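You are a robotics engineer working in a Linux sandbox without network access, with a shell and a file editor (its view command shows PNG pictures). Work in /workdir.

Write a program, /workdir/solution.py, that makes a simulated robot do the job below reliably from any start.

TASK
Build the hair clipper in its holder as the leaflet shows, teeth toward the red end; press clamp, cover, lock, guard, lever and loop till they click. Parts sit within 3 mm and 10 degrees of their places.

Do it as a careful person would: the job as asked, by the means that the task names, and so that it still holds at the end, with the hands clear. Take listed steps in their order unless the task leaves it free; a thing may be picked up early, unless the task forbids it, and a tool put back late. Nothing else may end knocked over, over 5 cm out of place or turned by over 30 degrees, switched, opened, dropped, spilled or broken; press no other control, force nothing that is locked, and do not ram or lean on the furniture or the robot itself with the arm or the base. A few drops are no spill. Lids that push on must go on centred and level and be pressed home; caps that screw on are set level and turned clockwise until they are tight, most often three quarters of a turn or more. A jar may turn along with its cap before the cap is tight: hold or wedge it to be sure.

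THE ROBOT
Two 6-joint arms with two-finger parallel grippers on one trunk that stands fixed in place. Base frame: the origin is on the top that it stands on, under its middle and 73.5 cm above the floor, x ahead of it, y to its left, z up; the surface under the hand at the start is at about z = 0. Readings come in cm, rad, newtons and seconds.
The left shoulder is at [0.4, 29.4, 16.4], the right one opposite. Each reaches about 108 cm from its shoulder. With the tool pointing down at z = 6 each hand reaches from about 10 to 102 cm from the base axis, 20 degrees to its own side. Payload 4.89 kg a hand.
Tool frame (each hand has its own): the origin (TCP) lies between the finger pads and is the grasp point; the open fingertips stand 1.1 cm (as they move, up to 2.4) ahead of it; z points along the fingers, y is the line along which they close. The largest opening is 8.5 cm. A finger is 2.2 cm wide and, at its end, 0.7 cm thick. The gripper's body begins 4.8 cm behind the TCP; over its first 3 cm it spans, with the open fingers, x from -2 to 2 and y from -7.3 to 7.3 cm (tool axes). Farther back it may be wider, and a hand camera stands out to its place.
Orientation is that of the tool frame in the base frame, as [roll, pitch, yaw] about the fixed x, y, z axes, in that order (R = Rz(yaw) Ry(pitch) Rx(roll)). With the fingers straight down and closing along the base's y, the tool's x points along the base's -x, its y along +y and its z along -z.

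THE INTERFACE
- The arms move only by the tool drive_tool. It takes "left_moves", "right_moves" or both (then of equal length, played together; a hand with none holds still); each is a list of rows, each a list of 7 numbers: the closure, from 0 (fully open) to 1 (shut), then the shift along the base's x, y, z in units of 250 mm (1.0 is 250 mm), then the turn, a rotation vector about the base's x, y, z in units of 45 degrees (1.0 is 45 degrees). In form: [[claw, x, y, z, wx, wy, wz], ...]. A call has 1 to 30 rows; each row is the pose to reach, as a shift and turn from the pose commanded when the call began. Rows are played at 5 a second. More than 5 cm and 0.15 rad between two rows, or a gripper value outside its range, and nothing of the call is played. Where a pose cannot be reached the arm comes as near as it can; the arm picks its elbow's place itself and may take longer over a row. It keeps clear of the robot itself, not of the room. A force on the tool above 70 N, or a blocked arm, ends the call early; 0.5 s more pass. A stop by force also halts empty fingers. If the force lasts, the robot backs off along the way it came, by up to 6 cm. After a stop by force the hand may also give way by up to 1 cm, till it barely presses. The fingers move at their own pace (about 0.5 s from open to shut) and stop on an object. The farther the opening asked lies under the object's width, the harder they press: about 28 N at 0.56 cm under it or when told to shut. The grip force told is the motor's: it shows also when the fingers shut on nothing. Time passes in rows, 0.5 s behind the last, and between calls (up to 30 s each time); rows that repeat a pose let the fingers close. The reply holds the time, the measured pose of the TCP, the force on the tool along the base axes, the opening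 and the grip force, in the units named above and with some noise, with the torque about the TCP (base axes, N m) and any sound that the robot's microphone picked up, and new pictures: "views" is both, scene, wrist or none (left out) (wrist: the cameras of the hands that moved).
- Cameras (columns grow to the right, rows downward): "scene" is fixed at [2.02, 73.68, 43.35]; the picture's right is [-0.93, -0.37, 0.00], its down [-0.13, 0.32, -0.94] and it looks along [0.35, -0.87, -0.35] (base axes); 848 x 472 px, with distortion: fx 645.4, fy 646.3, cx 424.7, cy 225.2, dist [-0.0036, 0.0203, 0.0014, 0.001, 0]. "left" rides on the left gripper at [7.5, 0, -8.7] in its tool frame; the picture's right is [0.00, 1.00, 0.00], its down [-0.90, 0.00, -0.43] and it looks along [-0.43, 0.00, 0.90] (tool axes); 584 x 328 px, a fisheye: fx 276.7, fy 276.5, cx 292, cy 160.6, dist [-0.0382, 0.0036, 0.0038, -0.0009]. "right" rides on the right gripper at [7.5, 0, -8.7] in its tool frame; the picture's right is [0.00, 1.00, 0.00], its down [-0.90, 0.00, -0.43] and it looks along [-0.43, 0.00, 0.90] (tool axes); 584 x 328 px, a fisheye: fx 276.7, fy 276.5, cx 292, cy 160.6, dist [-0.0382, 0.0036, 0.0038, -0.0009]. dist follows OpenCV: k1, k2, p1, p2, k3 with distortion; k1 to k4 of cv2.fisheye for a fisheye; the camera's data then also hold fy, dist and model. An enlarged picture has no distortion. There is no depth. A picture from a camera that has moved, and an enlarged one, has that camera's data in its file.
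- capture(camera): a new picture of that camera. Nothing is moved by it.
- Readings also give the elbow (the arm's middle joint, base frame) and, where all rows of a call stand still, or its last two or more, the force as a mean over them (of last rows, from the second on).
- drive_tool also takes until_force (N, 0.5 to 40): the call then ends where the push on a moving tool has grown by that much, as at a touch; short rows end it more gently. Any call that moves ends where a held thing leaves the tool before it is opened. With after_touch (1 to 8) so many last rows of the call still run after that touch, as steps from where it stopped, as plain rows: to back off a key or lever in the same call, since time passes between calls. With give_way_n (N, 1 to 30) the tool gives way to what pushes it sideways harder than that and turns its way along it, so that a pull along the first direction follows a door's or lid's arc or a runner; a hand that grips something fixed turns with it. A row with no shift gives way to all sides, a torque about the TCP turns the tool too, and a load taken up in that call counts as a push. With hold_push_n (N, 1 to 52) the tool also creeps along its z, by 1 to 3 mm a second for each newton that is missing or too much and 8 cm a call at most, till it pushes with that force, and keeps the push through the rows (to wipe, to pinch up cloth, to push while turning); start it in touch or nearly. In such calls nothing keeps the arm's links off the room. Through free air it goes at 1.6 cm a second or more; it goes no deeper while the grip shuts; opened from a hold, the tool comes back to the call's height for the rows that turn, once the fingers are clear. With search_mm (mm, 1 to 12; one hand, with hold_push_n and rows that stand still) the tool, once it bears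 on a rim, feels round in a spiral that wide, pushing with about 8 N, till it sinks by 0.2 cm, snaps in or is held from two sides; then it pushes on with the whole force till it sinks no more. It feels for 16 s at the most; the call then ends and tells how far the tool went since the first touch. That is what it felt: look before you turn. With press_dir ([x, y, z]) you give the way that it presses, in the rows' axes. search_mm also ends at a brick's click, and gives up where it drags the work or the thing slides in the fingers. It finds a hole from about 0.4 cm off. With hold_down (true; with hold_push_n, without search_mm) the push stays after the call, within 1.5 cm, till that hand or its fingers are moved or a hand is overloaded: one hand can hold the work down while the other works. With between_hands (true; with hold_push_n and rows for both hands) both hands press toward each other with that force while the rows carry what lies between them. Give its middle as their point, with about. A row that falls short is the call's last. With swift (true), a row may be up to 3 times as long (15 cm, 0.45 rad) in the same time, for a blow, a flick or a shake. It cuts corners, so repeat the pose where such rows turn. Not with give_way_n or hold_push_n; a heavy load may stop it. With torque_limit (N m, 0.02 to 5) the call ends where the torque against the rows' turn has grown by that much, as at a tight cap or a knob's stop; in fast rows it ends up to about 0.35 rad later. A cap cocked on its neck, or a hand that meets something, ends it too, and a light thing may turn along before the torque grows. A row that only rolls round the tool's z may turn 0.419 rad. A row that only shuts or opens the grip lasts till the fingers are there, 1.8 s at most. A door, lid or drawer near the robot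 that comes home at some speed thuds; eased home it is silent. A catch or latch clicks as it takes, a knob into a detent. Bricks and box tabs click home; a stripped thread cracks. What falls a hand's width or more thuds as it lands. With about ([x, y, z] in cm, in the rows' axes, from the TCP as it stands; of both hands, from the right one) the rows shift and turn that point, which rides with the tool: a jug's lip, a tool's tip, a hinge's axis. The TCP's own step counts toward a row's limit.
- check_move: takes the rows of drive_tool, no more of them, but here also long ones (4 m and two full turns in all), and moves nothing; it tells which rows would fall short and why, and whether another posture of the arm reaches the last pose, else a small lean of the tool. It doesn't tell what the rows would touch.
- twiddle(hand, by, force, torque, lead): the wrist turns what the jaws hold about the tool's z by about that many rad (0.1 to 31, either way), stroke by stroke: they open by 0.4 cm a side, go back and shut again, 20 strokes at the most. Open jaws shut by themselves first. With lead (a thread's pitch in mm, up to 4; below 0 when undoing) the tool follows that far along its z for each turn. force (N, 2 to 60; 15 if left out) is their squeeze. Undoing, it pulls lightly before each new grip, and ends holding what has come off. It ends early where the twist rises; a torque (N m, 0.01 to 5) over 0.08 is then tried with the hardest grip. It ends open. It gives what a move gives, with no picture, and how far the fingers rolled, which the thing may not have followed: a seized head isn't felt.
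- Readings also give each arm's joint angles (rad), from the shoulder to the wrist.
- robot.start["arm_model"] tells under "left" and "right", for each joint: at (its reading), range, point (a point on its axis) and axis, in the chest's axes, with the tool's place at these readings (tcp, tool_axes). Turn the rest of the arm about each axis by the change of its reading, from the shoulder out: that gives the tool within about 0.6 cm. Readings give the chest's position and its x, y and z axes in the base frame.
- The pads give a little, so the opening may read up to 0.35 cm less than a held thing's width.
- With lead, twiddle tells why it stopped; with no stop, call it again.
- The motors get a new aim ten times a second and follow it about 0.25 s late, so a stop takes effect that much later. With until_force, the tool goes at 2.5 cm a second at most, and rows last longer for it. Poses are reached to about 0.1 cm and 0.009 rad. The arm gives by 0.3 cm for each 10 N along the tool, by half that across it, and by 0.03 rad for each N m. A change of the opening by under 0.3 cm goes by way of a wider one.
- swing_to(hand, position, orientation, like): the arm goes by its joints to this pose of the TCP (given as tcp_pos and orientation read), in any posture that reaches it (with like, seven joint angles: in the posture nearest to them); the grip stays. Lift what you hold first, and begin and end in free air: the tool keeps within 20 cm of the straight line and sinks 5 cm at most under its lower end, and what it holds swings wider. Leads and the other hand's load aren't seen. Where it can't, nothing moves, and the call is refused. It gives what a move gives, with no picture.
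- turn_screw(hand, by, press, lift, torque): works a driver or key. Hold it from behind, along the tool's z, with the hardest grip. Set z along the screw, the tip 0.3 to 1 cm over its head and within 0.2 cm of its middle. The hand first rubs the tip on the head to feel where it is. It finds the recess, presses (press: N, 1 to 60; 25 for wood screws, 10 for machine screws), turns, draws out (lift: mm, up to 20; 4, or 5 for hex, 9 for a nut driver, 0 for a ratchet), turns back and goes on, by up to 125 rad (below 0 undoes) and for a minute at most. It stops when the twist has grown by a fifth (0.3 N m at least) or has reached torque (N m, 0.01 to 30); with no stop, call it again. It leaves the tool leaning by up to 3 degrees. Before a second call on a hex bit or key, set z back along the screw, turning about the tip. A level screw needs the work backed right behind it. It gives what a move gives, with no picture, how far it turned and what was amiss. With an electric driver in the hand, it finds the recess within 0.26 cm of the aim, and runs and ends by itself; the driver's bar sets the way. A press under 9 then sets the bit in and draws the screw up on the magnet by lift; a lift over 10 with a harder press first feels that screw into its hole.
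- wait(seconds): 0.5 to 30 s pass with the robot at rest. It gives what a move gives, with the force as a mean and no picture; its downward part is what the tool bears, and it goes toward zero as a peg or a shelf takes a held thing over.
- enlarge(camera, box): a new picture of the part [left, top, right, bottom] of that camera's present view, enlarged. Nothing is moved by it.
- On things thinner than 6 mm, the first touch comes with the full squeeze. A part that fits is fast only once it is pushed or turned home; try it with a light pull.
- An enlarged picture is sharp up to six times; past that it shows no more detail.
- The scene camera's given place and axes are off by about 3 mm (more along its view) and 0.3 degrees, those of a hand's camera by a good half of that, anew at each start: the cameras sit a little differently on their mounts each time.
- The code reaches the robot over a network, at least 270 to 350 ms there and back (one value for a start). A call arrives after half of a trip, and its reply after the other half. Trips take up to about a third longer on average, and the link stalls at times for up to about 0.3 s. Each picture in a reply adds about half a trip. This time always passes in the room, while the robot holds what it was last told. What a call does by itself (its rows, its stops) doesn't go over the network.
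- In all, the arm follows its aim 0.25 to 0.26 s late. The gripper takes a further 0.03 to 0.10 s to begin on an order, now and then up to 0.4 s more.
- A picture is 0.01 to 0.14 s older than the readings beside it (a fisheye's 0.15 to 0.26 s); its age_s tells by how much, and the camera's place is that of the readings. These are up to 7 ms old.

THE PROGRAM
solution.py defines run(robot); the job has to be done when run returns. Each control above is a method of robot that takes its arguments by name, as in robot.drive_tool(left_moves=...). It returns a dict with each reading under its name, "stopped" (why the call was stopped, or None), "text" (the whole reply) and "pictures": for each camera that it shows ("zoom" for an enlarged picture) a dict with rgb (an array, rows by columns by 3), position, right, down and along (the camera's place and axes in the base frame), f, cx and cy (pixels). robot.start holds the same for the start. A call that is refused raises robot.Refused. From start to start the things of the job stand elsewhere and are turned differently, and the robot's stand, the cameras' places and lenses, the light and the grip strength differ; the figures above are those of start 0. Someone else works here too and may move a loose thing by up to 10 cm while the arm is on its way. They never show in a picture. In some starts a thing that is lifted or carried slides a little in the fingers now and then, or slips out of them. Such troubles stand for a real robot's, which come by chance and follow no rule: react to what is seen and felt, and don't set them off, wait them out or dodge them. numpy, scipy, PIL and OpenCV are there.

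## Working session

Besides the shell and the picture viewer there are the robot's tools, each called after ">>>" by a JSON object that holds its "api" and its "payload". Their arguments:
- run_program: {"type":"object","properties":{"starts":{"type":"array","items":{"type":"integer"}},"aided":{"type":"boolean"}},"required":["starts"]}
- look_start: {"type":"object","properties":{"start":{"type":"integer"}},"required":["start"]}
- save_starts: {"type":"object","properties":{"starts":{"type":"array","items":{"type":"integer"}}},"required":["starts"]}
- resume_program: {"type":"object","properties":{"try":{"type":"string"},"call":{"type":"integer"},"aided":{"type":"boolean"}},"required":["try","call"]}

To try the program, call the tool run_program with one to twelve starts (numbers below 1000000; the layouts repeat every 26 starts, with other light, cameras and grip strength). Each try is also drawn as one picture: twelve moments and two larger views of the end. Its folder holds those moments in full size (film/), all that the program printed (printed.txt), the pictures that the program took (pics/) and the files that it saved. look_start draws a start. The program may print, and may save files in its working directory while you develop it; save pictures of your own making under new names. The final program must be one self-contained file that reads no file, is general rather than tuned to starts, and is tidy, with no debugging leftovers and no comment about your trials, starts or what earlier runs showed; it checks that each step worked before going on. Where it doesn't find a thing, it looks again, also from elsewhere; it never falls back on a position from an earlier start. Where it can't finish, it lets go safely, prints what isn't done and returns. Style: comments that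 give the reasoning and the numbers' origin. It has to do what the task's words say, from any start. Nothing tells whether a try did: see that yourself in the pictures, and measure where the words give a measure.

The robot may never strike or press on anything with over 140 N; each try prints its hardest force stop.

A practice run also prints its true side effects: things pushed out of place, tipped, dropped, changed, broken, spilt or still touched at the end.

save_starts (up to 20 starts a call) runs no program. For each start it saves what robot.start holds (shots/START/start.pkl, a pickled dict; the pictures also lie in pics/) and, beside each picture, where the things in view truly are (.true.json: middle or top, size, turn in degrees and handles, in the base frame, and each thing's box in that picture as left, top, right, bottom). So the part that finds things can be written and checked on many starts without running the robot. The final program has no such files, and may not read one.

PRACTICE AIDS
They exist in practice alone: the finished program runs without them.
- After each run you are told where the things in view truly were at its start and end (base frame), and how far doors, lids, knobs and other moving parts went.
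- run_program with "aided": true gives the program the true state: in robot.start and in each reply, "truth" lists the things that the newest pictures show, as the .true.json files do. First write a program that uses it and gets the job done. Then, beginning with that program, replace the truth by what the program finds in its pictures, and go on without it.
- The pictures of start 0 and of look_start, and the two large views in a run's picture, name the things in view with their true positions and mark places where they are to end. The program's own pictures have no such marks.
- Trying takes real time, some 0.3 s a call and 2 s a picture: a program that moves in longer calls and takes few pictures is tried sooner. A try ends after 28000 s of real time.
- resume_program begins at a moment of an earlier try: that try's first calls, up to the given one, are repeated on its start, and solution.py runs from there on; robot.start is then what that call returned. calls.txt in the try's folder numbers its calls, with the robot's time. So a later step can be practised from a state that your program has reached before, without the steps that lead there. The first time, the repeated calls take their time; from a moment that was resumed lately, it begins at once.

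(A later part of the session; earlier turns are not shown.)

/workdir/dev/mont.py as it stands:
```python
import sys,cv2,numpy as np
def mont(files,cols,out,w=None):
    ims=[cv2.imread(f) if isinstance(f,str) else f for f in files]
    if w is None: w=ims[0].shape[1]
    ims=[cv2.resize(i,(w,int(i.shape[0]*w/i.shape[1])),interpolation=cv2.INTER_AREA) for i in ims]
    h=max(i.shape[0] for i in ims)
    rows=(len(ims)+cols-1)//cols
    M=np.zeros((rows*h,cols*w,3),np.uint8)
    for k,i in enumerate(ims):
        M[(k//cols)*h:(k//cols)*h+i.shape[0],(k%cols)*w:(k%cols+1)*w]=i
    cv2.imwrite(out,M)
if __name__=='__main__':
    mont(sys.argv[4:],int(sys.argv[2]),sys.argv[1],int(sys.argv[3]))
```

```bash
cd /workdir && dev/lg 023_start17 "" 200 | head -220
```

```text
== shell t 145 call 37 cpu 58
 recognise True q [0.77 0.33 0.26] at [42.3, 32.4, 1.7] err [ 0. -0.] -0 tilt 0 est 0
 grasp ('left', False, 0, 0) w 5.73 False False
 recognise False q [0.19 0.19 0.18] truth [45.4, 37.1, 1.7] yaw -105.0 tilt 0
 search at [45.4, 37.1, 1.7] err [-0. 0.1] 0 tilt 0 est 0
 recognise True q [0.72 0.24 0.24] at [45.4, 37.1, 1.7] err [-0. 0.] 0 tilt 0 est 0
 grasp ('left', False, 180, 0) w 4.57 [ 0.025 -0.007 -0.002 0.004 -0.004 -0.002] 694
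 in fingers True [-0. 0. -0. -0. 0. -0.] q0 0.85 max 0.85 w 4.57
 [206 61] TOUCH [-0.8, 0.6, 0.9] 4.57
 lower True off [-0.02 0.04 0.01] F [-0.8 0.6 0.9] w 4.57
 seated True [0.8 0.21 0.6 0.74 0.32 0.27] shell [-1.286 0.056 0.002]
 truth in seat [-0.04 -0.06 -0.04] yaw -0 tilt 0 [3.0, 6.5]
== slider t 210 call 65 cpu 69
 recognise True q [0.72 0.72 0.71] at [23.2, 45.2, 0.9] err [-0. -0.] -0 tilt 0 est 0
 grasp ('left', False, 180, -15) w 1.2 [-0.062 -0.032 0.011 -0.001 0.004 0.001] 80
 [241 82] TOUCH [-0.9, -0.2, 0.0] 1.2
 moved aside [24. 28.9 3. ] lean 15
 recognise True q [0.82 0.82 0.82] at [23.1, 30.0, 0.9] err [ 0. -0.] 0 tilt 0 est 0
 grasp ('right', False, 0, 0) w 1.21 [ 0.007 -0.005 0.101 0.004 -0. -0.001] 91
 in fingers True [-0.01 -0. -0. -0. -0. -0. ] q0 0.75 max 0.75 w 1.21
 [296 105] TOUCH [0.6, -0.4, 1.2] 1.21
 lower True off [ 0.01 -0.08 0.01] F [ 0.6 -0.4 1.2] w 1.21
 seated True [0.69 0.73 0.5 0.48 0.6 0.61] shell [-1.249 0.007 0.004]
 truth in seat [-0. -0.01 0.02] yaw -89 tilt 0 [3.4, 5.2]
== board t 299 call 109 cpu 72
 recognise True q [0.77 0.76 0.31] at [34.0, -12.3, 2.0] err [ 0. -0.] 0 tilt 0 est 0
 grasp ('right', False, 0, 0) w 2.28 [-0.035 -0.026 -0.019 0. 0. 0.003] 200
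 in fingers True [-0. 0. -0. -0. -0. -0.] q0 0.83 max 0.83 w 2.28
 [324 124] TOUCH [0.5, 0.7, -0.2] 2.28
 lower True off [ 0.04 0.03 -0.02] F [ 0.5 0.7 -0.2] w 2.28
 seated True [0.7 0.2 0.59 0.57 0.62 0.53] shell [-1.228 0.006 0.004]
 truth in seat [-0.02 0.09 0.01] yaw -0 tilt 3 [4.4, 5.6]
== motor t 329 call 128 cpu 74
 recognise False q [0.29 0.27 0.23] truth [19.5, 13.2, 0.9] yaw -175.0 tilt 0
 search at [19.5, 13.2, 0.9] err [ 25.3 -31.5] -151 tilt 0 est 0
 recognise False q [0.29 0.27 0.24] truth [19.5, 13.2, 0.9] yaw -175.0 tilt 0
 search at [19.5, 13.2, 0.9] err [0. 0.1] -1 tilt 0 est 0
 recognise True q [0.63 0.4 0.34] at [19.5, 13.2, 0.9] err [-0. 0.] 0 tilt 0 est 0
 grasp ('right', False, 0, 0) w 2.29 [-0.017 -0. 0.007 0.001 -0. -0.001] 110
 in fingers True [-0.01 0. 0. 0. -0. -0. ] q0 0.87 max 0.87 w 2.29
 [522 186] TOUCH [0.5, 0.3, 0.5] 2.29
 lower True off [0.05 0.01 0.09] F [0.5 0.3 0.5] w 2.29
 seated True [0.71 0.36 0.62 0.65 0.56 0.57] shell [-1.263 0.051 0.001]
 truth in seat [ 0.01 -0.05 0.03] yaw -0 tilt 0 [3.4, 5.2]
== battery t 527 call 190 cpu 144
 recognise True q [0.74 0.7 0.52] at [21.3, 2.2, 1.0] err [ 0. -0.1] 0 tilt 0 est 0
 grasp ('right', False, 0, 0) w 2.57 [-0.023 0.003 0.03 -0.004 -0.003 0.003] 76
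 in fingers True [-0. -0. -0. -0. 0. 0.] q0 0.90 max 0.90 w 2.57
 [558 212] TOUCH [0.2, 0.2, 0.3] 2.57
 lower True off [0.02 0.02 0.09] F [0.2 0.2 0.3] w 2.57
 seated True [0.82 0.38 0.48 0.43 0.64 0.61] shell [-1.258 0.039 -0.01 ]
 truth in seat [0. 0.02 0.07] yaw -0 tilt 0 [3.4, 5.3]
== clamp t 562 call 216 cpu 145
 recognise True q [0.82 0.82 0.82] at [14.9, 9.3, 0.8] err [-0.1 0. ] -0 tilt 0 est 0
 grasp ('right', False, 0, 0) w 3.16 [ 0.014 -0.016 -0.057 0.006 -0. -0.001] 156
 in fingers True [-0. 0. -0. 0. 0. -0.] q0 0.74 max 0.74 w 3.16
 [609 239] heard: snap TOUCH [0.1, 0.2, 0.5] 3.16
 lower True off [-0.05 0.02 0.01] F [0.1 0.2 0.5] w 3.16
 seated True [] shell [-1.306 0.029 -0.012]
 truth in seat [ 0.05 0.02 -0. ] yaw 180 tilt 0 [4.0, 5.6]
== cover t 612 call 243 cpu 146
 recognise True q [0.75 0.75 0.23] at [43.8, -16.1, 1.0] err [-0. -0.] -0 tilt 0 est 0
 grasp ('right', False, 0, 0) w 4.56 [-0.014 0.001 0.006 0.002 0. 0. ] 366
 in fingers True [ 0. -0. -0. -0. 0. 0.] q0 0.78 max 0.80 w 4.56
 [653 264] heard: snap TOUCH [-0.9, -3.0, -0.8] 4.56
 lower True off [ 0.01 -0. 0.02] F [-0.9 -3. -0.8] w 4.56
 seated True [] shell [-1.313 0.098 -0.016]
 truth in seat [-0.03 -0.01 0.03] yaw 1 tilt 0 [4.6, 6.6]
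== block t 657 call 268 cpu 148
 recognise True q [0.92 0.92 0.92] at [11.0, -7.6, 0.5] err [-0. 0.] -0 tilt 0 est 0
 grasp ('left', False, 0, 0) w 3.39 [ 0.013 -0.022 0.067 0. 0.005 -0.002] 185
 in fingers True [ 0. 0. 0. 0. -0. -0.] q0 0.93 max 0.93 w 3.39
 [698 288] TOUCH [0.0, 0.2, -0.1] 3.39
 [704 293] TOUCH [-0.8, -1.0, 0.2] 3.39
 [722 294] went: [0.16, -0.18, 0.01] [0.6, 1.8, 7.0] 3.39
 lower True off [ 0.2 0.07 -0.01] F [-0.89 -0.02 7.09] w 3.39
 seated True [0.74 0.22 0.49 0.44 0.52 0.55] shell [-1.238 0.131 -0.015]
 truth in seat [0.04 0.08 0.06] yaw -0 tilt 0 [4.6, 5.5]
== gold plate t 727 call 298 cpu 150
 recognise True q [0.9 0.9 0.69] at [34.0, -18.0, 1.5] err [ 0. -0.] -0 tilt 0 est 0
 grasp ('left', False, 0, 0) w 4.0 [-0.062 -0.013 0.007 -0.001 -0. 0.004] 145
 in fingers True [-0. -0. -0. -0. -0. -0.] q0 0.88 max 0.88 w 4.0
 [755 317] TOUCH [-0.6, -0.4, 0.5] 4.0
 [760 320] TOUCH [0.0, -0.1, 1.1] 4.0
 lower True off [-0.02 -0.07 -0. ] F [ 0. -0.1 1.1] w 4.0
 seated True [0.8 0.43 0.48 0.51 0.38 0.48] shell [-1.287 0.121 -0.018]
 truth in seat [ 0.04 -0.07 -0.01] yaw 0 tilt 0 [5.5, 5.8]
== steel plate t 764 call 324 cpu 151
 recognise True q [0.86 0.85 0.67] at [34.0, -24.8, 1.6] err [ 0. -0.] -0 tilt 0 est 0
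 grasp ('left', False, 0, 0) w 4.61 [ 0.014 -0.01 0.094 -0.002 0.001 0.003] 154
 in fingers True [-0. 0. -0. 0. 0. 0.] q0 0.91 max 0.91 w 4.61
 [792 343] TOUCH [-0.1, -0.2, -1.1] 4.61
 [800 349] TOUCH [0.2, -0.1, 0.2] 4.61
 lower True off [ 0.05 -0.01 -0. ] F [ 0.2 -0.1 0.2] w 4.61
 seated True [0.81 0.3 0.48 0.48 0.37 0.51] shell [-1.287 0.127 -0.02 ]
 truth in seat [ 0.04 -0.06 0.01] yaw 0 tilt 0 [5.7, 6.0]
== lock t 804 call 353 cpu 153
 recognise True q [0.82 0.82 0.6 ] at [45.6, -3.7, 0.5] err [0. 0.] -0 tilt 0 est 0
 grasp ('left', False, 180, 0) w 3.39 [-0.01 -0.002 -0.013 0.001 -0. -0.002] 126
 in fingers True [ 0.01 0. -0. -0. -0. 0. ] q0 0.80 max 0.81 w 3.39
 [830 369] heard: snap TOUCH [0.7, -2.8, -0.6] 3.39
 lower True off [ 0.02 -0.03 0.07] F [ 0.7 -2.8 -0.6] w 3.39
 seated True [] shell [-1.34 0.125 -0.021]
 truth in seat [-0.01 0.03 0.07] yaw -180 tilt 0 [6.1, 7.1]
== guard t 834 call 373 cpu 154
 recognise True q [0.45 0.45 0.43] at [26.0, -9.8, 0.9] err [0. 0.1] -180 tilt 0 est 0
 grasp ('left', False, 0, 0) w 6.53 False False
 recognise True q [0.72 0.62 0.61] at [26.0, -9.8, 0.9] err [-0. -0.] -0 tilt 0 est 0
 grasp ('left', False, 180, 0) w 5.25 [ 0.052 -0.012 0.064 0.001 0.003 0.003] 283
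 in fingers True [-0. 0. -0. 0. 0. -0.] q0 0.83 max 0.83 w 5.25
 [894 397] heard: snap TOUCH [-0.5, -0.1, -0.3] 5.25
 lower True off [ 0.05 0.02 -0.11] F [-0.5 -0.1 -0.3] w 5.25
 seated True [] shell [-1.301 0.058 -0.023]
 truth in seat [-0. 0.07 -0.08] yaw 0 tilt 0 [5.3, 7.0]
== lever t 898 call 401 cpu 157
 recognise True q [0.72 0.7 0.47] at [17.4, 25.5, 0.6] err [-0. 0.] 1 tilt 0 est 0
 grasp ('right', False, 0, 0) w 3.99 [ 0.019 -0.014 -0.003 0.002 -0.005 -0.007] 141
 in fingers True [ 0. -0.01 0. -0. -0. 0. ] q0 0.73 max 0.74 w 3.99
 [936 419] TOUCH [-1.1, -0.2, 3.9] 3.99
 [939 421] TOUCH [-1.7, 0.6, 3.1] 3.99
 [954 422] went: [-0.46, 0.14, -1.07] SANK [0.1, 0.4, 3.2] 3.99
 [956 423] TOUCH [-2.0, 0.1, 1.6] 3.99
 lower False off [-0.25 -0.36 -0.06] F [-2.4 -1.3 12.3] w 3.99
 in fingers True [ 0.02 -0. -0. 0. -0. 0. ] q0 0.71 max 0.72 w 3.99
 [965 429] TOUCH [0.4, 0.2, 1.2] 3.99
 [972 434] TOUCH [-0.8, 0.6, 1.6] 3.99
 [990 435] went: [-0.2, 0.01, -0.61] [-2.5, -2.2, 9.2] 3.99
 lower False off [-0.04 -0.17 -0.42] F [-3.8 -3.1 15.5] w 3.99
 [994 438] heard: snap [-0.6, 0.5, -2.1] 3.99
 in fingers True [ 0.04 -0. 0. 0. -0. 0. ] q0 0.46 max 0.57 w 3.99
 [1007 449] TOUCH [-0.2, -1.2, -0.3] 3.99
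 [1009 450] TOUCH [1.2, 0.9, 0.2] 3.99
 [1011 451] TOUCH [-0.5, -0.1, -0.6] 3.99
 lower False off [ 0.04 0.01 -0. ] F [-0.5 -0.1 -0.6] w 3.99
 [1016 453] TOUCH [0.0, 0.2, -1.6] 3.99
 moved aside [25.5 3. 4.2] lean 0
 recognise True q [0.47 0.47 0.39] at [25.6, 1.8, 1.2] err [ 0.2 -0.1] 1 tilt 21 est 0
 [1026 457] TOUCH [0.6, -0.7, 0.1] 5.17
 STOPPED at [25.3 1.7 5.4] goals [[25.5, 3.0, 12.5], [25.3, 1.7, 11.0], [25.3, 1.7, 4.8]] es on the row's line, as far along as the tool got
 recognise True q [0.52 0.51 0.43] at [24.7, 0.6, 1.8] err [-0.5 -0.2] 1 tilt 0 est 0
 grasp ('right', False, 180, 0) w 5.2 False False
 recognise True q [0.47 0.44 0.41] at [24.7, 0.6, 1.8] err [ 0.6 -0. ] -0 tilt 0 est 0
 [1061 468] TOUCH [0.2, 0.3, 0.9] 5.24
 STOPPED at [24.6 0.5 5. ] goals [[23.7, 0.4, 12.5], [24.8, 0.6, 11.0], [24.8, 0.6, 4.8]] es on the row's line, as far along as the tool got
 recognise True q [0.49 0.47 0.44] at [24.7, 0.6, 1.8] err [-0.5 -0.1] 0 tilt 0 est 0
 grasp ('left', False, 180, 0) w 5.23 False False
 recognise True q [0.5 0.49 0.43] at [24.7, 0.6, 1.8] err [ 0.6 -0.1] -0 tilt 0 est 0
 [1091 478] TOUCH [-0.5, 0.3, 0.5] 5.25
 STOPPED at [24.8 0.6 5.1] goals [[23.8, 0.5, 12.5], [24.8, 0.5, 11.0], [24.8, 0.5, 4.8]] es on the row's line, as far along as the tool got
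 recognise True q [0.48 0.46 0.43] at [24.8, 0.6, 1.8] err [-0.5 -0.1] -0 tilt 0 est 0
 grasp ('left', False, 180, 0) w 5.25 False False
 recognise True q [0.44 0.43 0.38] at [24.8, 0.6, 1.8] err [0.6 0. ] 0 tilt 0 est 0
 [1123 488] TOUCH [0.3, 0.1, 1.1] 5.21
 STOPPED at [25. 0.6 5.2] goals [[23.8, 0.5, 12.5], [24.9, 0.6, 11.0], [24.9, 0.6, 4.8]] es on the row's line, as far along as the tool got
 recognise True q [0.46 0.4 0.36] at [24.9, 0.7, 1.8] err [-0.5 -0.1] 0 tilt 0 est 0
 grasp ('right', False, 180, 0) w 5.18 False False
 recognise True q [0.58 0.58 0.57] at [24.9, 0.7, 1.8] err [ 0. -0.6] -0 tilt 0 est 0
 [1154 498] TOUCH [1.5, -0.2, 1.5] 1.8
 STOPPED at [24.8 0.4 5.8] goals [[24.9, 0.3, 5.0]] es on the row's line, as far along as the tool got
 recognise True q [0.52 0.51 0.49] at [25.0, 0.6, 1.8] err [0. 0.5] 0 tilt 0 est 0
 [1169 502] TOUCH [-1.1, 0.3, 0.7] 1.82
 STOPPED at [25.1 1.2 5.9] goals [[24.9, 0.3, 12.6], [25.0, 1.3, 11.0], [25.0, 1.3, 5.0]] es on the row's line, as far along as the tool got
 recognise True q [0.66 0.6 0.48] at [25.0, 0.6, 1.8] err [-0.1 -0.4] -3 tilt 0 est 90
 grasp ('left', False, 0, 75) w 5.24 False False
 recognise False q [0.38 0.37 0.35] truth [25.0, 0.6, 1.8] yaw -90.0 tilt 0
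 search at [25.0, 0.6, 1.8] err [0.5 0. ] 0 tilt 0 est 0
 recognise False q [0.37 0.36 0.35] truth [25.0, 0.6, 1.8] yaw -90.0 tilt 0
 search at [25.0, 0.6, 1.8] err [ 0.5 -0. ] -0 tilt 0 est 0
 recognise False q [0.38 0.37 0.36] truth [25.0, 0.6, 1.8] yaw -90.0 tilt 0
 search at [25.0, 0.6, 1.8] err [0.5 0. ] 0 tilt 0 est 0
 recognise False q [0.39 0.37 0.37] truth [25.0, 0.6, 1.8] yaw -90.0 tilt 0
 search at [25.0, 0.6, 1.8] err [0.5 0.1] -0 tilt 0 est 0
 recognise False q [0.39 0.36 0.36] truth [25.0, 0.6, 1.8] yaw -90.0 tilt 0
 search at [25.0, 0.6, 1.8] err [0.4 0. ] -0 tilt 0 est 0
 recognise False q [0.38 0.37 0.36] truth [25.0, 0.6, 1.8] yaw -90.0 tilt 0
 search at [25.0, 0.6, 1.8] err [ 0.4 -0. ] 0 tilt 0 est 0
 recognise False q [0.39 0.37 0.36] truth [25.0, 0.6, 1.8] yaw -90.0 tilt 0
 search at [25.0, 0.6, 1.8] err [0.5 0. ] 0 tilt 0 est 0
 recognise False q [0.38 0.37 0.35] truth [25.0, 0.6, 1.8] yaw -90.0 tilt 0
 search at [25.0, 0.6, 1.8] err [ 0.4 -0. ] 0 tilt 0 est 0
 recognise False q [0.37 0.36 0.36] truth [25.0, 0.6, 1.8] yaw -90.0 tilt 0
 search at [25.0, 0.6, 1.8] err [0.5 0. ] 0 tilt 0 est 0
 recognise False q [0.38 0.37 0.36] truth [25.0, 0.6, 1.8] yaw -90.0 tilt 0
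 search at [25.0, 0.6, 1.8] err [0.5 0. ] -0 tilt 0 est 0
 recognise False q [0.38 0.38 0.37] truth [25.0, 0.6, 1.8] yaw -90.0 tilt 0
 search at [25.0, 0.6, 1.8] err [0.5 0. ] -0 tilt 0 est 0
 recognise False q [0.39 0.37 0.37] truth [25.0, 0.6, 1.8] yaw -90.0 tilt 0
 search at [25.0, 0.6, 1.8] err [0.5 0. ] -0 tilt 0 est 0
 recognise False q [0.39 0.37 0.36] truth [25.0, 0.6, 1.8] yaw -90.0 tilt 0
 search at [25.0, 0.6, 1.8] err [ 0.5 -0. ] -0 tilt 0 est 0
 recognise False q [0.38 0.35 0.35] truth [25.0, 0.6, 1.8] yaw -90.0 tilt 0
 truth in seat [ 3.38 -6.78 -2.88] yaw 1 tilt 0 [1.2, 2.3]
Stopped: it would not go in. Not built in: lever, loop
```

```bash
cd /workdir && ls runs/023_start17/*.jpg | xargs -n1 basename | tr '\n' ' ' | cut -c1-3500; cat src/20_models.py
```

```text
001_-_survey.jpg 002_-_sight.jpg 003_-_sight.jpg 004_-_sight.jpg 005_-_sight.jpg 006_-_calibrate.jpg 007_-_calibrate.jpg 008_-_calibrate.jpg 009_-_calibrate.jpg 010_-_survey.jpg 011_-_sight.jpg 012_-_sight.jpg 013_-_sight.jpg 014_-_sight.jpg 015_-_calibrate.jpg 016_-_calibrate.jpg 017_-_calibrate.jpg 018_-_calibrate.jpg 019_shell_recognise.jpg 020_shell_grasp.jpg 021_shell_recognise.jpg 022_shell_sight.jpg 023_shell_recognise.jpg 024_shell_grasp.jpg 025_shell_grasp.jpg 026_shell_insert.jpg 027_shell_seated.jpg 028_slider_recognise.jpg 029_slider_grasp.jpg 030_slider_grasp.jpg 031_slider_recognise.jpg 032_slider_grasp.jpg 033_slider_grasp.jpg 034_slider_insert.jpg 035_slider_seated.jpg 036_board_recognise.jpg 037_board_grasp.jpg 038_board_grasp.jpg 039_board_insert.jpg 040_board_seated.jpg 041_motor_recognise.jpg 042_motor_sight.jpg 043_motor_sight.jpg 044_motor_sight.jpg 045_motor_sight.jpg 046_motor_sight.jpg 047_motor_sight.jpg 048_motor_sight.jpg 049_motor_sight.jpg 050_motor_sight.jpg 051_motor_recognise.jpg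 052_motor_sight.jpg 053_motor_sight.jpg 054_motor_sight.jpg 055_motor_sight.jpg 056_motor_sight.jpg 057_motor_sight.jpg 058_motor_sight.jpg 059_motor_sight.jpg 060_motor_sight.jpg 061_motor_recognise.jpg 062_motor_grasp.jpg 063_motor_grasp.jpg 064_motor_insert.jpg 065_motor_seated.jpg 066_battery_recognise.jpg 067_battery_grasp.jpg 068_battery_grasp.jpg 069_battery_insert.jpg 070_battery_seated.jpg 071_clamp_recognise.jpg 072_clamp_grasp.jpg 073_clamp_grasp.jpg 074_clamp_insert.jpg 075_clamp_seated.jpg 076_cover_recognise.jpg 077_cover_grasp.jpg 078_cover_grasp.jpg 079_cover_insert.jpg 080_cover_seated.jpg 081_block_recognise.jpg 082_block_grasp.jpg 083_block_grasp.jpg 084_block_insert.jpg 085_block_seated.jpg 086_gold-plate_recognise.jpg 087_gold-plate_grasp.jpg 088_gold-plate_grasp.jpg 089_gold-plate_insert.jpg 090_gold-plate_seated.jpg 091_steel-plate_recognise.jpg 092_steel-plate_grasp.jpg 093_steel-plate_grasp.jpg 094_steel-plate_insert.jpg 095_steel-plate_seated.jpg 096_lock_recognise.jpg 097_lock_grasp.jpg 098_lock_grasp.jpg 099_lock_insert.jpg 100_lock_seated.jpg 101_guard_recognise.jpg 102_guard_grasp.jpg 103_guard_recognise.jpg 104_guard_grasp.jpg 105_guard_grasp.jpg 106_guard_insert.jpg 107_guard_seated.jpg 108_lever_recognise.jpg 109_lever_grasp.jpg 110_lever_grasp.jpg 111_lever_insert.jpg 112_lever_insert.jpg 113_lever_insert.jpg 114_lever_recognise.jpg 115_lever_recognise.jpg 116_lever_grasp.jpg 117_lever_recognise.jpg 118_lever_recognise.jpg 119_lever_grasp.jpg 120_lever_recognise.jpg 121_lever_recognise.jpg 122_lever_grasp.jpg 123_lever_recognise.jpg 124_lever_recognise.jpg 125_lever_grasp.jpg 126_lever_recognise.jpg 127_lever_recognise.jpg 128_lever_recognise.jpg 129_lever_grasp.jpg 130_lever_recognise.jpg 131_lever_sight.jpg 132_lever_recognise.jpg 133_lever_sight.jpg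 134_lever_recognise.jpg 135_lever_sight.jpg 136_lever_recognise.jpg 137_lever_sight.jpg 138_lever_recognise.jpg 139_lever_sight.jpg 140_lever_recognise.jpg 141_lever_sight.jpg 142_lever_recognise.jpg 143_lever_sight.jpg 144_lever_recognise.jpg 145_lever_sight.jpg 146_lever_recognise.jpg 147_lever_sight.jpg 148_lever_recognise.jpg 149_lever_sight.jpg 150_lever_recognise.jpg 151_lever_sight.jpg 152_lever_recognise.jpg 153_lever_sight.jpg 154_lever_recognise.jpg 155_lever_sight.jpg 156_lever_recognise.jpg 
# ---------------------------------------------------------------- the things
# All sizes were measured on the things themselves, in enlarged pictures from several sides.

# Half of the line where shell and cover meet, outside and inside, and half of the head; (x, y).
RIM = np.array([(-7.06, 0), (-7.01, .91), (-6.77, 1.42), (-6.23, 1.77), (-5.51, 2.0), (-4.5, 2.11), (-3, 2.24),
                (-1.5, 2.27), (0, 2.27), (1, 2.26), (2, 2.18), (3.5, 2.1), (4.5, 2.15), (5.2, 2.2), (5.71, 2.13),
                (5.89, 1.85), (5.87, 0)])
RIM_INSIDE = np.array([(-6.74, 0), (-6.72, .81), (-6.53, 1.22), (-6.08, 1.5), (-5.46, 1.7), (-4.5, 1.8), (-3, 1.93),
                       (-1.5, 1.97), (0, 1.97), (1, 1.96), (2, 1.88), (3.5, 1.79), (4.5, 1.85), (5.2, 1.88),
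                       (5.51, 1.76), (5.64, 1.3), (5.66, 0)])
HEAD = np.array([(5.85, 1.62), (5.96, 2.03), (6.38, 2.23), (7, 2.25), (7.71, 2.21), (8.26, 2.09), (8.59, 1.69),
                 (8.64, 1.0)])
# The shell's ribs as (x0, x1, y0, y1, top); one with y0 > 0 has a twin on the other side.
RIBS = [(-6.34, -6.1, -.7, .7, 1.0), (-3.74, -2.15, 1.35, 1.59, 1.0), (-1.2, -.95, -.8, .8, 1.2),
        (-.29, 0, -.5, .5, .71), (.36, 1.05, .65, .84, .71), (1.3, 1.59, -.5, .5, .71), (2.04, 2.29, -.79, .79, .91),
        (2.95, 4.54, 1.24, 1.65, 1.0), (5.2, 5.44, .7, 1.3, .91), (-5.04, -4.65, 1.56, 1.72, 2.0),
        (5.15, 5.54, 1.66, 1.82, 2.0)]


def mirrored(half):
    return np.vstack([half * [1, -1], half[::-1]])


def holder_shape():
    s = Shape(0.3)
    s.box(-11.48, 11.48, -4.48, 4.48, 0, 1.175, 0.09)
    s.box(-9.18, 8.36, -2.97, 2.97, 1.1, 2.975, 0.09, edges="top side")
    s.box(7.48, 8.28, -1.57, 1.57, 2.9, 3.86, 0.04, edges="top side")
    s.box(-9.08, -8.38, -1.15, 1.15, 2.9, 3.64, 0.04, edges="top side")
    for side in (1, -1):
        for x in (5.6, -2.8):
            s.box(x - 0.67, x + 0.67, side * 2.36, side * 2.95, 2.9, 3.87, 0.04, edges="top side")
        for x in (10.4, -10.4):
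            s.rod(x, side * 3.3, 0.4, 1.15, 1.35, 0.02, edges="top")
    return s.finish()


def shell_shape():
    s = Shape(0.15)
    for side in (1, -1):
        outer, inner = RIM * [1, side], RIM_INSIDE * [1, side]
        for line in (outer, inner):
            s.mark(np.c_[line, np.full(len(line), 1.61)], closed=False)
        corners = [0, 1, 3, 5, 8, 11, 13, 15, 16]
        for i, j in zip(corners, corners[1:]):
            s.prism(np.array([outer[i], inner[i], inner[j], outer[j]])[::side], 0.1, 1.57, edges="")
        s.rod(-0.15, side * 1.15, 0.275, 0.4, 1.47, 0.02, edges="top side")
        s.rod(-0.15, side * 1.15, 0.148, 1.47, 2.04, 0.1, creases=False, edges="top side")
        s.rod(7.05, side * 1.1, 0.195, 1.6, 3.49, 0.18, creases=False, edges="top side")
    s.prism(mirrored(HEAD), 0.1, 1.61, 0.05, smooth=True, edges="top")
    s.box(-6.5, 6, -1.8, 1.8, 0, 0.3, edges="")
    for x0, x1, y0, y1, top in RIBS:
        for side in (1, -1)[:1 + (y0 > 0)]:
            s.box(x0, x1, side * y0, side * y1, 0.35, top, 0.04, edges="top")
    s.box(-8.6, -6.9, -0.67, 0.67, 0.8, 1.16, 0.05, edges="top")
    s.box(3.8, 5.13, -3.67, -2.0, 0.8, 1.16, 0.05, edges="top")
    for x, y in ((-8.0, 0), (4.45, -3.05)):
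        s.rod(x, y, 0.195, 1.16, 1.94, 0.18, creases=False, edges="top side")
    return s.finish()


def cover_shape():
    s = Shape(0.15)
    rim = mirrored(RIM[1:-1])
    levels = [(0, 1, 0, 0), (.97, .98, .02, .02), (1.36, .955, .19, .22), (1.69, .87, .53, .46), (1.96, .4, 1.0, .75)]
    s.loft([np.c_[np.interp(rim[:, 0], [-7.2, -4.5, 4.5, 6.1], [tail - 7.2, 0.3 * tail - 4.5, 4.5, 6.1 - front]),
                  rim[:, 1] * width, np.full(len(rim), z)] for z, width, tail, front in levels])
    # Its outline is dark on dark, so the label and the straight strokes of the maker's name count too.
    marks = [[(-3.75, -.9), (2.25, -.9), (2.25, .9), (-3.75, .9)],
             [(-3.27, .69), (-2.99, -.11), (-2.8, -.11), (-2.52, .69), (-2.69, .69), (-2.9, .04), (-3.09, .69)]]
    marks += [[(x, -.11), (x + .17, -.11), (x + .17, .69), (x, .69)] for x in (-2.45, -1.68, -.98, -.15, .7, 1.0, 1.54)]
    marks += [[(x, y), (x + .45, y), (x + .45, y + .14), (x, y + .14)]
              for x, y in ((-2.28, -.11), (-2.28, .23), (-2.28, .55), (-1.51, -.11))]
    for outline in marks:
        s.mark(np.c_[outline, np.full(len(outline), 1.99)])
    s.prism(mirrored(np.array([(-6.85, .85), (-6.1, 1.6), (-4.5, 1.95), (5.7, 1.95)])), 0.05, 1.3, edges="")
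    s.box(-6.1, 5.3, -1.5, 1.5, 1.3, 1.75, edges="")
    return s.finish()


def slider_shape():
    s = Shape(0.07)
    s.box(-0.6, 0.6, -0.6, 0.6, 0, 1.0, 0.1)
    s.rod(0, 0, 0.3, 0.95, 1.82, 0.15, edges="top side")
    return s.finish()


def board_shape():
    s = Shape(0.1)
    s.box(-1.3, 1.3, -1.6, 1.6, 0, 0.16, 0.01, edges="top")
    s.hole(0, 0, 0.38, 0.16)
    for side in (1, -1):
        s.hole(-0.8, side * 1.15, 0.206, 0.16)
    s.box(0.51, 1.24, -1.08, 0.29, 0.16, 1.06, 0.02)
    s.rod(0.885, 0.9, 0.3, 0.16, 0.97, 0.03, edges="top side")
    for x, y in ((-0.95, 0), (-0.95, 0.4), (-0.95, -0.4), (-0.05, 1.02), (-0.05, -1.02)):
        s.box(x - 0.15, x + 0.15, y - 0.08, y + 0.08, 0.16, 0.22, edges="top", solid=False)
    return s.finish()


def motor_shape():
    s = Shape(0.1)
    section = mirrored(np.array([(0, .79), (.44, 1.12), (.9, 1.19), (1.36, 1.12), (1.8, .79)]))
    s.prism(section, -0.91, 1.39, 0.02, smooth=True, frame=ALONG_X)
    s.prism(section, -1.39, -0.91, 0.02, smooth=True, frame=ALONG_X, edges="side foot")
    s.rod(0.88, 0, 0.4, 1.49, 1.79, 0.02, frame=ALONG_X)
    return s.finish()


def battery_shape():
    s = Shape(0.12)
    s.box(-2.39, 2.39, -1.3, 1.3, 0, 1.9, 0.45, creases=False)
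    s.box(1.8, 2.4, -0.74, 0.74, 0.5, 1.92, 0.05)
    return s.finish()


def clamp_shape():
    s = Shape(0.1)
    s.box(-0.6, 0.6, -1.575, 1.575, 1.28, 1.62, 0.09)
    for side in (1, -1):
        s.box(-0.6, 0.6, side * 1.26, side * 1.575, 0, 1.35, 0.09, edges="side foot")
    return s.finish()


def pinned_shape(x0, x1, half_width, height, teeth=0.0):
    """The block and the two plates: a slab with a hole for each of the head's pins."""
    s = Shape(0.1)
    s.box(x0, x1, -half_width, half_width, 0, height, 0.02, edges="top" if teeth else "top side foot")
    for side in (1, -1):
        s.hole(0, side * 1.1, 0.255, height)
    if teeth:
        s.box(x1, x1 + teeth, 0.05 - half_width, half_width - 0.05, 0, height - 0.08, edges="")
    return s.finish()


def lock_shape():
    s = Shape(0.1)
    s.box(-0.7, 0.7, -1.7, 1.7, 0, 0.98, 0.1)
    for side in (1, -1):    # the seam between its two halves
        s.mark([(side * 0.69, -1.6, 0.5), (side * 0.69, 1.6, 0.5)], (side, 0, 0), closed=False)
        s.mark([(-0.6, side * 1.69, 0.5), (0.6, side * 1.69, 0.5)], (0, side, 0), closed=False)
    return s.finish()


def guard_shape():
    s = Shape(0.1)
    s.box(-1.79, -0.49, -2.64, 2.64, 0.8, 1.1, 0.06, edges="top side")
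    for side in (1, -1):
        s.box(-1.79, 0.2, side * 2.32, side * 2.64, 0, 1.0, 0.06, edges="side foot")
    s.spacing = 0.45    # else the many long edges of the fins outvote the few that run across
    ridge = [(1.72, 0.61), (0.92, 1.68), (-0.48, 1.71), (-1.65, 1.2)]
    for y in 0.51 * np.arange(-5, 6):
        s.prism(ridge + [(-1.65, 0.9), (1.1, 0.1)], y - 0.08, y + 0.08, frame=ALONG_Y, edges="")
        for (x0, z0), (x1, z1) in zip(ridge, ridge[1:]):
            s.mark([(x0, y - 0.08, z0), (x1, y - 0.08, z1), (x1, y + 0.08, z1), (x0, y + 0.08, z0)],
                   unit(np.array([z1 - z0, 0, x0 - x1])))
    return s.finish()


def lever_shape():
    s = Shape(0.1)
    s.rod(0, 0, 0.596, 0, 0.86, 0.09)
    s.hole(0, 0, 0.235, 0.86)
    s.box(-3.3, -0.4, -0.39, 0.195, 0, 0.84, 0.1)
    s.box(-3.4, -2.71, -0.77, 0.2, 0, 1.05, 0.15)
    return s.finish()


def loop_shape():
    s = Shape(0.1)
    for x, outside, inside in ((0, 0.585, 0.234), (-1.435, 0.99, 0.64)):
        s.rod(x, 0, outside, 0, 0.89, 0.08)
        s.hole(x, 0, inside, 0.89)
    return s.finish()
```

```bash
cd /workdir && cat src/30_vision.py
```

```text
# ---------------------------------------------------------------- seeing

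class View:
    """A picture, the pose of its camera (x right, y down, z along), and the (shape, pose) pairs that hide things."""

    def __init__(self, picture, camera, hiders=()):
        self.rgb = np.ascontiguousarray(picture["rgb"])
        self.camera, self.hiders = camera, list(hiders)
        self.size = np.array(self.rgb.shape[1::-1])
        self.focal = np.array([picture["f"], picture.get("fy", picture["f"])], float)
        self.centre = np.array([picture["cx"], picture["cy"]], float)
        self.fisheye = np.array(picture["dist"][:4], float) if picture.get("model") == "fisheye" else None
        self.smooth = cv2.GaussianBlur(self.rgb.astype(np.float32), (0, 0), 0.9)

    def project(self, points):
        P = (np.asarray(points, float) - self.camera[:3, 3]) @ self.camera[:3, :3]
        if self.fisheye is None:
            return self.centre + self.focal * P[..., :2] / np.maximum(P[..., 2:], 1e-3)
        radius = np.linalg.norm(P[..., :2], axis=-1, keepdims=True) + 1e-12
        angle = np.arctan2(radius, P[..., 2:])
        return self.centre + self.focal * P[..., :2] / radius * self.bent(angle)

    def bent(self, angle):
        return angle * np.polyval(np.r_[self.fisheye[::-1], 1], angle ** 2)

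    def meet(self, pixels, z):
        """Where the rays of these pixels meet the level z."""
        q = (np.asarray(pixels, float) - self.centre) / self.focal
        if self.fisheye is not None:
            radius = np.linalg.norm(q, axis=-1, keepdims=True) + 1e-12
            angles = np.linspace(0, 1.45, 200)
            q = q / radius * np.tan(np.interp(radius, self.bent(angles), angles))
        ray = np.concatenate([q, np.ones_like(q[..., :1])], -1) @ self.camera[:3, :3].T
        return self.camera[:3, 3] + ray * (z - self.camera[2, 3]) / ray[..., 2:]

    def scale(self, point):
        """Pixels per cm at this point."""
        return np.linalg.norm(self.project(point + 0.01 * self.camera[:3, 1]) - self.project(point)) * 100

    def inside(self, pixels, margin=3):
        return ((pixels >= margin) & (pixels < self.size - margin - 1)).all(-1)

    def sample(self, pixels):
        Q = np.asarray(pixels, np.float32)
        return cv2.remap(self.smooth, Q[..., 0], Q[..., 1], cv2.INTER_LINEAR, borderMode=cv2.BORDER_REPLICATE)

    def edges_of(self, shape, T, hiders=()):
        """The shape's edge points in sight (own frame), their pixels, and the edges' normals in the picture."""
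        eye = apply(inv(T), self.camera[:3, 3])
        points, facing = shape.facing(eye)
        seen = np.flatnonzero(facing)
        seen = seen[~shape.hides(points[seen], eye)]
        for other, place in self.hiders + list(hiders):
            back = inv(place)
            seen = seen[~other.hides(apply(back @ T, points[seen]), apply(back, self.camera[:3, 3]))]
        pixels = self.project(apply(T, points[seen]))
        along = self.project(apply(T, points[seen] + 0.01 * shape.tangents[seen])) - pixels
        return points[seen], pixels, unit(np.c_[-along[:, 1], along[:, 0]])

    def nearest_edges(self, pixels, normals, reach):
        """For each pixel: how far along its normal the likeliest edge lies, and how clear that is (0 to 1)."""
        steps = np.arange(-np.ceil(reach) - 1, np.ceil(reach) + 1.01, 0.5)
        line = pixels[:, None] + normals[:, None] * steps[:, None]
        along = np.c_[normals[:, 1], -normals[:, 0]][:, None]
        before, middle, after = (self.sample(line + d * along) for d in (-1.5, 0, 1.5))
        profile = (before + middle + after) / 3
        across = np.linalg.norm(profile[:, 2:] - profile[:, :-2], axis=2)
        # A true edge changes across the line and not along it.
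        clear = np.maximum(0, across - 0.5 * np.linalg.norm(after - before, axis=2)[:, 1:-1])[:, 1:-1]
        peak = (across[:, 1:-1] >= across[:, :-2]) & (across[:, 1:-1] > across[:, 2:])
        merit = peak * clear ** 0.7 * np.exp(-(steps[2:-2] / reach) ** 2)
        rows, best = np.arange(len(pixels)), merit.argmax(1)
        a, b, c = (across[rows, best + k] for k in range(3))
        offset = steps[best + 2] + 0.25 * np.clip((a - c) / np.minimum(a - 2 * b + c, -1e-6), -1, 1)
        strength = (clear * peak)[rows, best] ** 2
        return offset, strength / (strength + FAINT ** 2)


FAINT = 4.0         # grey levels per pixel: an edge this faint counts half; the cameras' grain stays under it
EDGE_ERROR = 0.06   # cm: what one edge point is worth, given that its neighbours share the model's error


def matches(view, shape, T, reach, hiders=()):
    """Edge points (own frame), where the picture has them, their normals and weights; reach in cm."""
    points, pixels, normals = view.edges_of(shape, T, hiders)
    keep = view.inside(pixels)
    points, pixels, normals = points[keep], pixels[keep], normals[keep]
    if not len(points):
        return points, pixels, normals, np.zeros(0)
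    offset, weight = view.nearest_edges(pixels, normals, max(2.0, reach * view.scale(apply(T, points.mean(0)))))
    return points, pixels + normals * offset[:, None], normals, weight


def settle(misfit, weight, v, spread, tolerance):
    """Robust Gauss-Newton steps on misfit(v) (cm), with v held near zero by its spread."""
    free = np.flatnonzero(spread)
    for _ in range(4):
        r = misfit(v)
        J = np.array([(misfit(v + 1e-4 * np.eye(len(v))[k]) - r) / 1e-4 for k in free]).T
        w = weight / (1 + (r / tolerance) ** 2) / EDGE_ERROR ** 2
        v = v.copy()
        v[free] -= np.linalg.solve(J.T @ (J * w[:, None]) + np.diag(spread[free] ** -2.0),
                                   J.T @ (w * r) + v[free] / spread[free] ** 2)
    return v


def fit(view, shape, start, spread, hiders=(), about=None, reaches=(0.2, 0.12, 0.07, 0.05)):
    """Lays the shape's edges on the picture's. spread: how far it may shift (cm) and turn (rad) in the frame
    about. Gives the pose and the share of the edges that were found there."""
    about = start if about is None else about
    spread, rest, v = np.array(spread, float), inv(about) @ start, np.zeros(6)
    for reach in reaches:
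        T = about @ twist(v) @ rest
        points, pixels, normals, weight = matches(view, shape, T, reach, hiders)
        if len(points) < 8:
            return start, 0.0
        scale = view.scale(apply(T, points.mean(0)))

        def misfit(u):
            return ((view.project(apply(about @ twist(u) @ rest, points)) - pixels) * normals).sum(1) / scale
        v = settle(misfit, weight, v, spread, max(0.3 * reach, 0.6 / scale))
    return about @ twist(v) @ rest, float(np.mean(weight * np.exp(-(misfit(v) / max(0.035, 1 / scale)) ** 2)))


def scan(view, shape, poses, radius, grain, keep):
    """Tries each pose at every level shift up to radius, in steps of grain (cm); gives the best (merit, pose)."""
    middle = apply(poses[0], shape.middle)
    scale = view.scale(middle)
    shrink = min(1.0, 1 / (grain * scale))
    span, half = int(np.ceil(radius * scale * shrink)), int((radius + 1.3 * shape.reach) * scale * shrink) + 4
    small = cv2.resize(view.rgb, None, fx=shrink, fy=shrink, interpolation=cv2.INTER_AREA)
    origin = np.round(view.project(middle) * shrink) - half
    small = cv2.warpAffine(small, np.c_[np.eye(2), -origin], (2 * half + 1,) * 2, borderMode=cv2.BORDER_REPLICATE)
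    gy, gx = np.gradient(cv2.GaussianBlur(small.astype(np.float32), (0, 0), 0.6), axis=(0, 1))
    xx, xy, yy = (gx * gx).sum(2), (gx * gy).sum(2), (gy * gy).sum(2)
    # For twelve ways: how much more the colour changes that way than at right angles to it.
    maps = np.array([(xx - yy) * np.cos(a) + 2 * xy * np.sin(a) for a in np.arange(12) * np.pi / 6], np.float32)
    maps = np.maximum(maps / (xx + yy + (1.5 * FAINT) ** 2), -0.2)
    in_picture = view.inside((np.dstack(np.indices(xx.shape)[::-1]) + origin) / shrink, 0)
    windows = np.lib.stride_tricks.sliding_window_view(maps * in_picture, (2 * span + 1,) * 2, (1, 2))
    found = []
    for T in poses:
        _, pixels, normals = view.edges_of(shape, T)
        if len(pixels) < 8:
            continue
        every = 1 + len(pixels) // 250
        corner = np.round((pixels[::every] + 0.5) * shrink - 0.5 - origin).astype(int) - span
        corner = np.clip(corner, 0, 2 * (half - span))
        way = np.round(np.arctan2(normals[::every, 1], normals[::every, 0]) * 12 / np.pi).astype(int) % 12
        merit = windows[way, corner[:, 1], corner[:, 0]].mean(0)
        # Shadows, highlights and evenly spaced teeth give side peaks, and the true one need not be the highest.
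        peaks = np.argwhere(merit == cv2.dilate(merit, np.ones((5, 5))))
        middle = apply(T, shape.middle)
        for peak in peaks[np.argsort(-merit[tuple(peaks.T)])[:3]]:
            shift = view.meet(view.project(middle) + (peak[::-1] - span) / shrink, middle[2]) - middle
            found.append((float(merit[tuple(peak)]), pose(*shift) @ T))
    best = []
    for merit, T in sorted(found, key=lambda f: -f[0]):
        if len(best) < keep and all(apart(shape, T, other) > 3.5 * grain for _, other in best):
            best.append((merit, T))
    return best


def apart(shape, A, B):
    """How far the shape's farthest point moves between two poses."""
    return np.linalg.norm(apply(A, shape.hull) - apply(B, shape.hull), axis=1).max()


def turned(shape, T, turns):
    """The shape at T turned about the vertical through its middle, by each of the turns."""
    pivot = shape.pivot(T)
    return [pivot @ pose(yaw=turn) @ inv(pivot) @ T for turn in turns]


def placings(view, shape, near, radius, turns, keep):
    """The shape's best fits in the stance of the pose near, within radius of it and turned by one of the turns."""
    pixel = 1 / view.scale(apply(near, shape.middle))
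    grain, fits = max(0.06, shape.reach / 30, radius / 40, pixel), []
    for _, T in scan(view, shape, turned(shape, near, turns), radius, grain, keep):
        if grain > max(0.1, pixel):
            T = (scan(view, shape, turned(shape, T, np.arange(-3, 3.1, 0.75)), 2 * grain, 0.08, 1) or [(0, T)])[0][1]
        fits.append(fit(view, shape, T, [0.3, 0.3, 0, 0, 0, 0.1], about=shape.pivot(T)))
    return fits


def place_of(view, shape, near, radius, turns):
    return max(placings(view, shape, near, radius, turns, 5), key=lambda f: f[1], default=(near, 0.0))


def imprint(view, shape, T):
    """The shape's clear edges just as this enlarged picture has them. That holds from this viewpoint only, but it
    is free of the model's errors, which would else pass for a slide of the part in the fingers."""
    points, pixels, normals, weight = matches(view, shape, T, 0.06)
    clear, camera = weight > 0.7, inv(T) @ view.camera
    depth = apply(inv(camera), points[clear])[:, 2:]
    copy = Shape(shape.spacing)
    copy.points = apply(camera, np.c_[(pixels[clear] - view.centre) / view.focal * depth, depth])
    copy.tangents = normals[clear, ::-1] * [1, -1] @ camera[:3, :2].T
    copy.n1 = copy.n2 = unit(camera[:3, 3] - copy.points)
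    copy.radius, copy.kind = np.zeros(len(depth)), np.full(len(depth), MARK)
    return copy
```

```bash
cd /workdir && python3 dev/mont.py v/a.png 3 620 runs/023_start17/{110_lever_grasp,111_lever_insert,112_lever_insert,113_lever_insert,107_guard_seated,101_guard_recognise}.jpg
```

```text
(no output)
```

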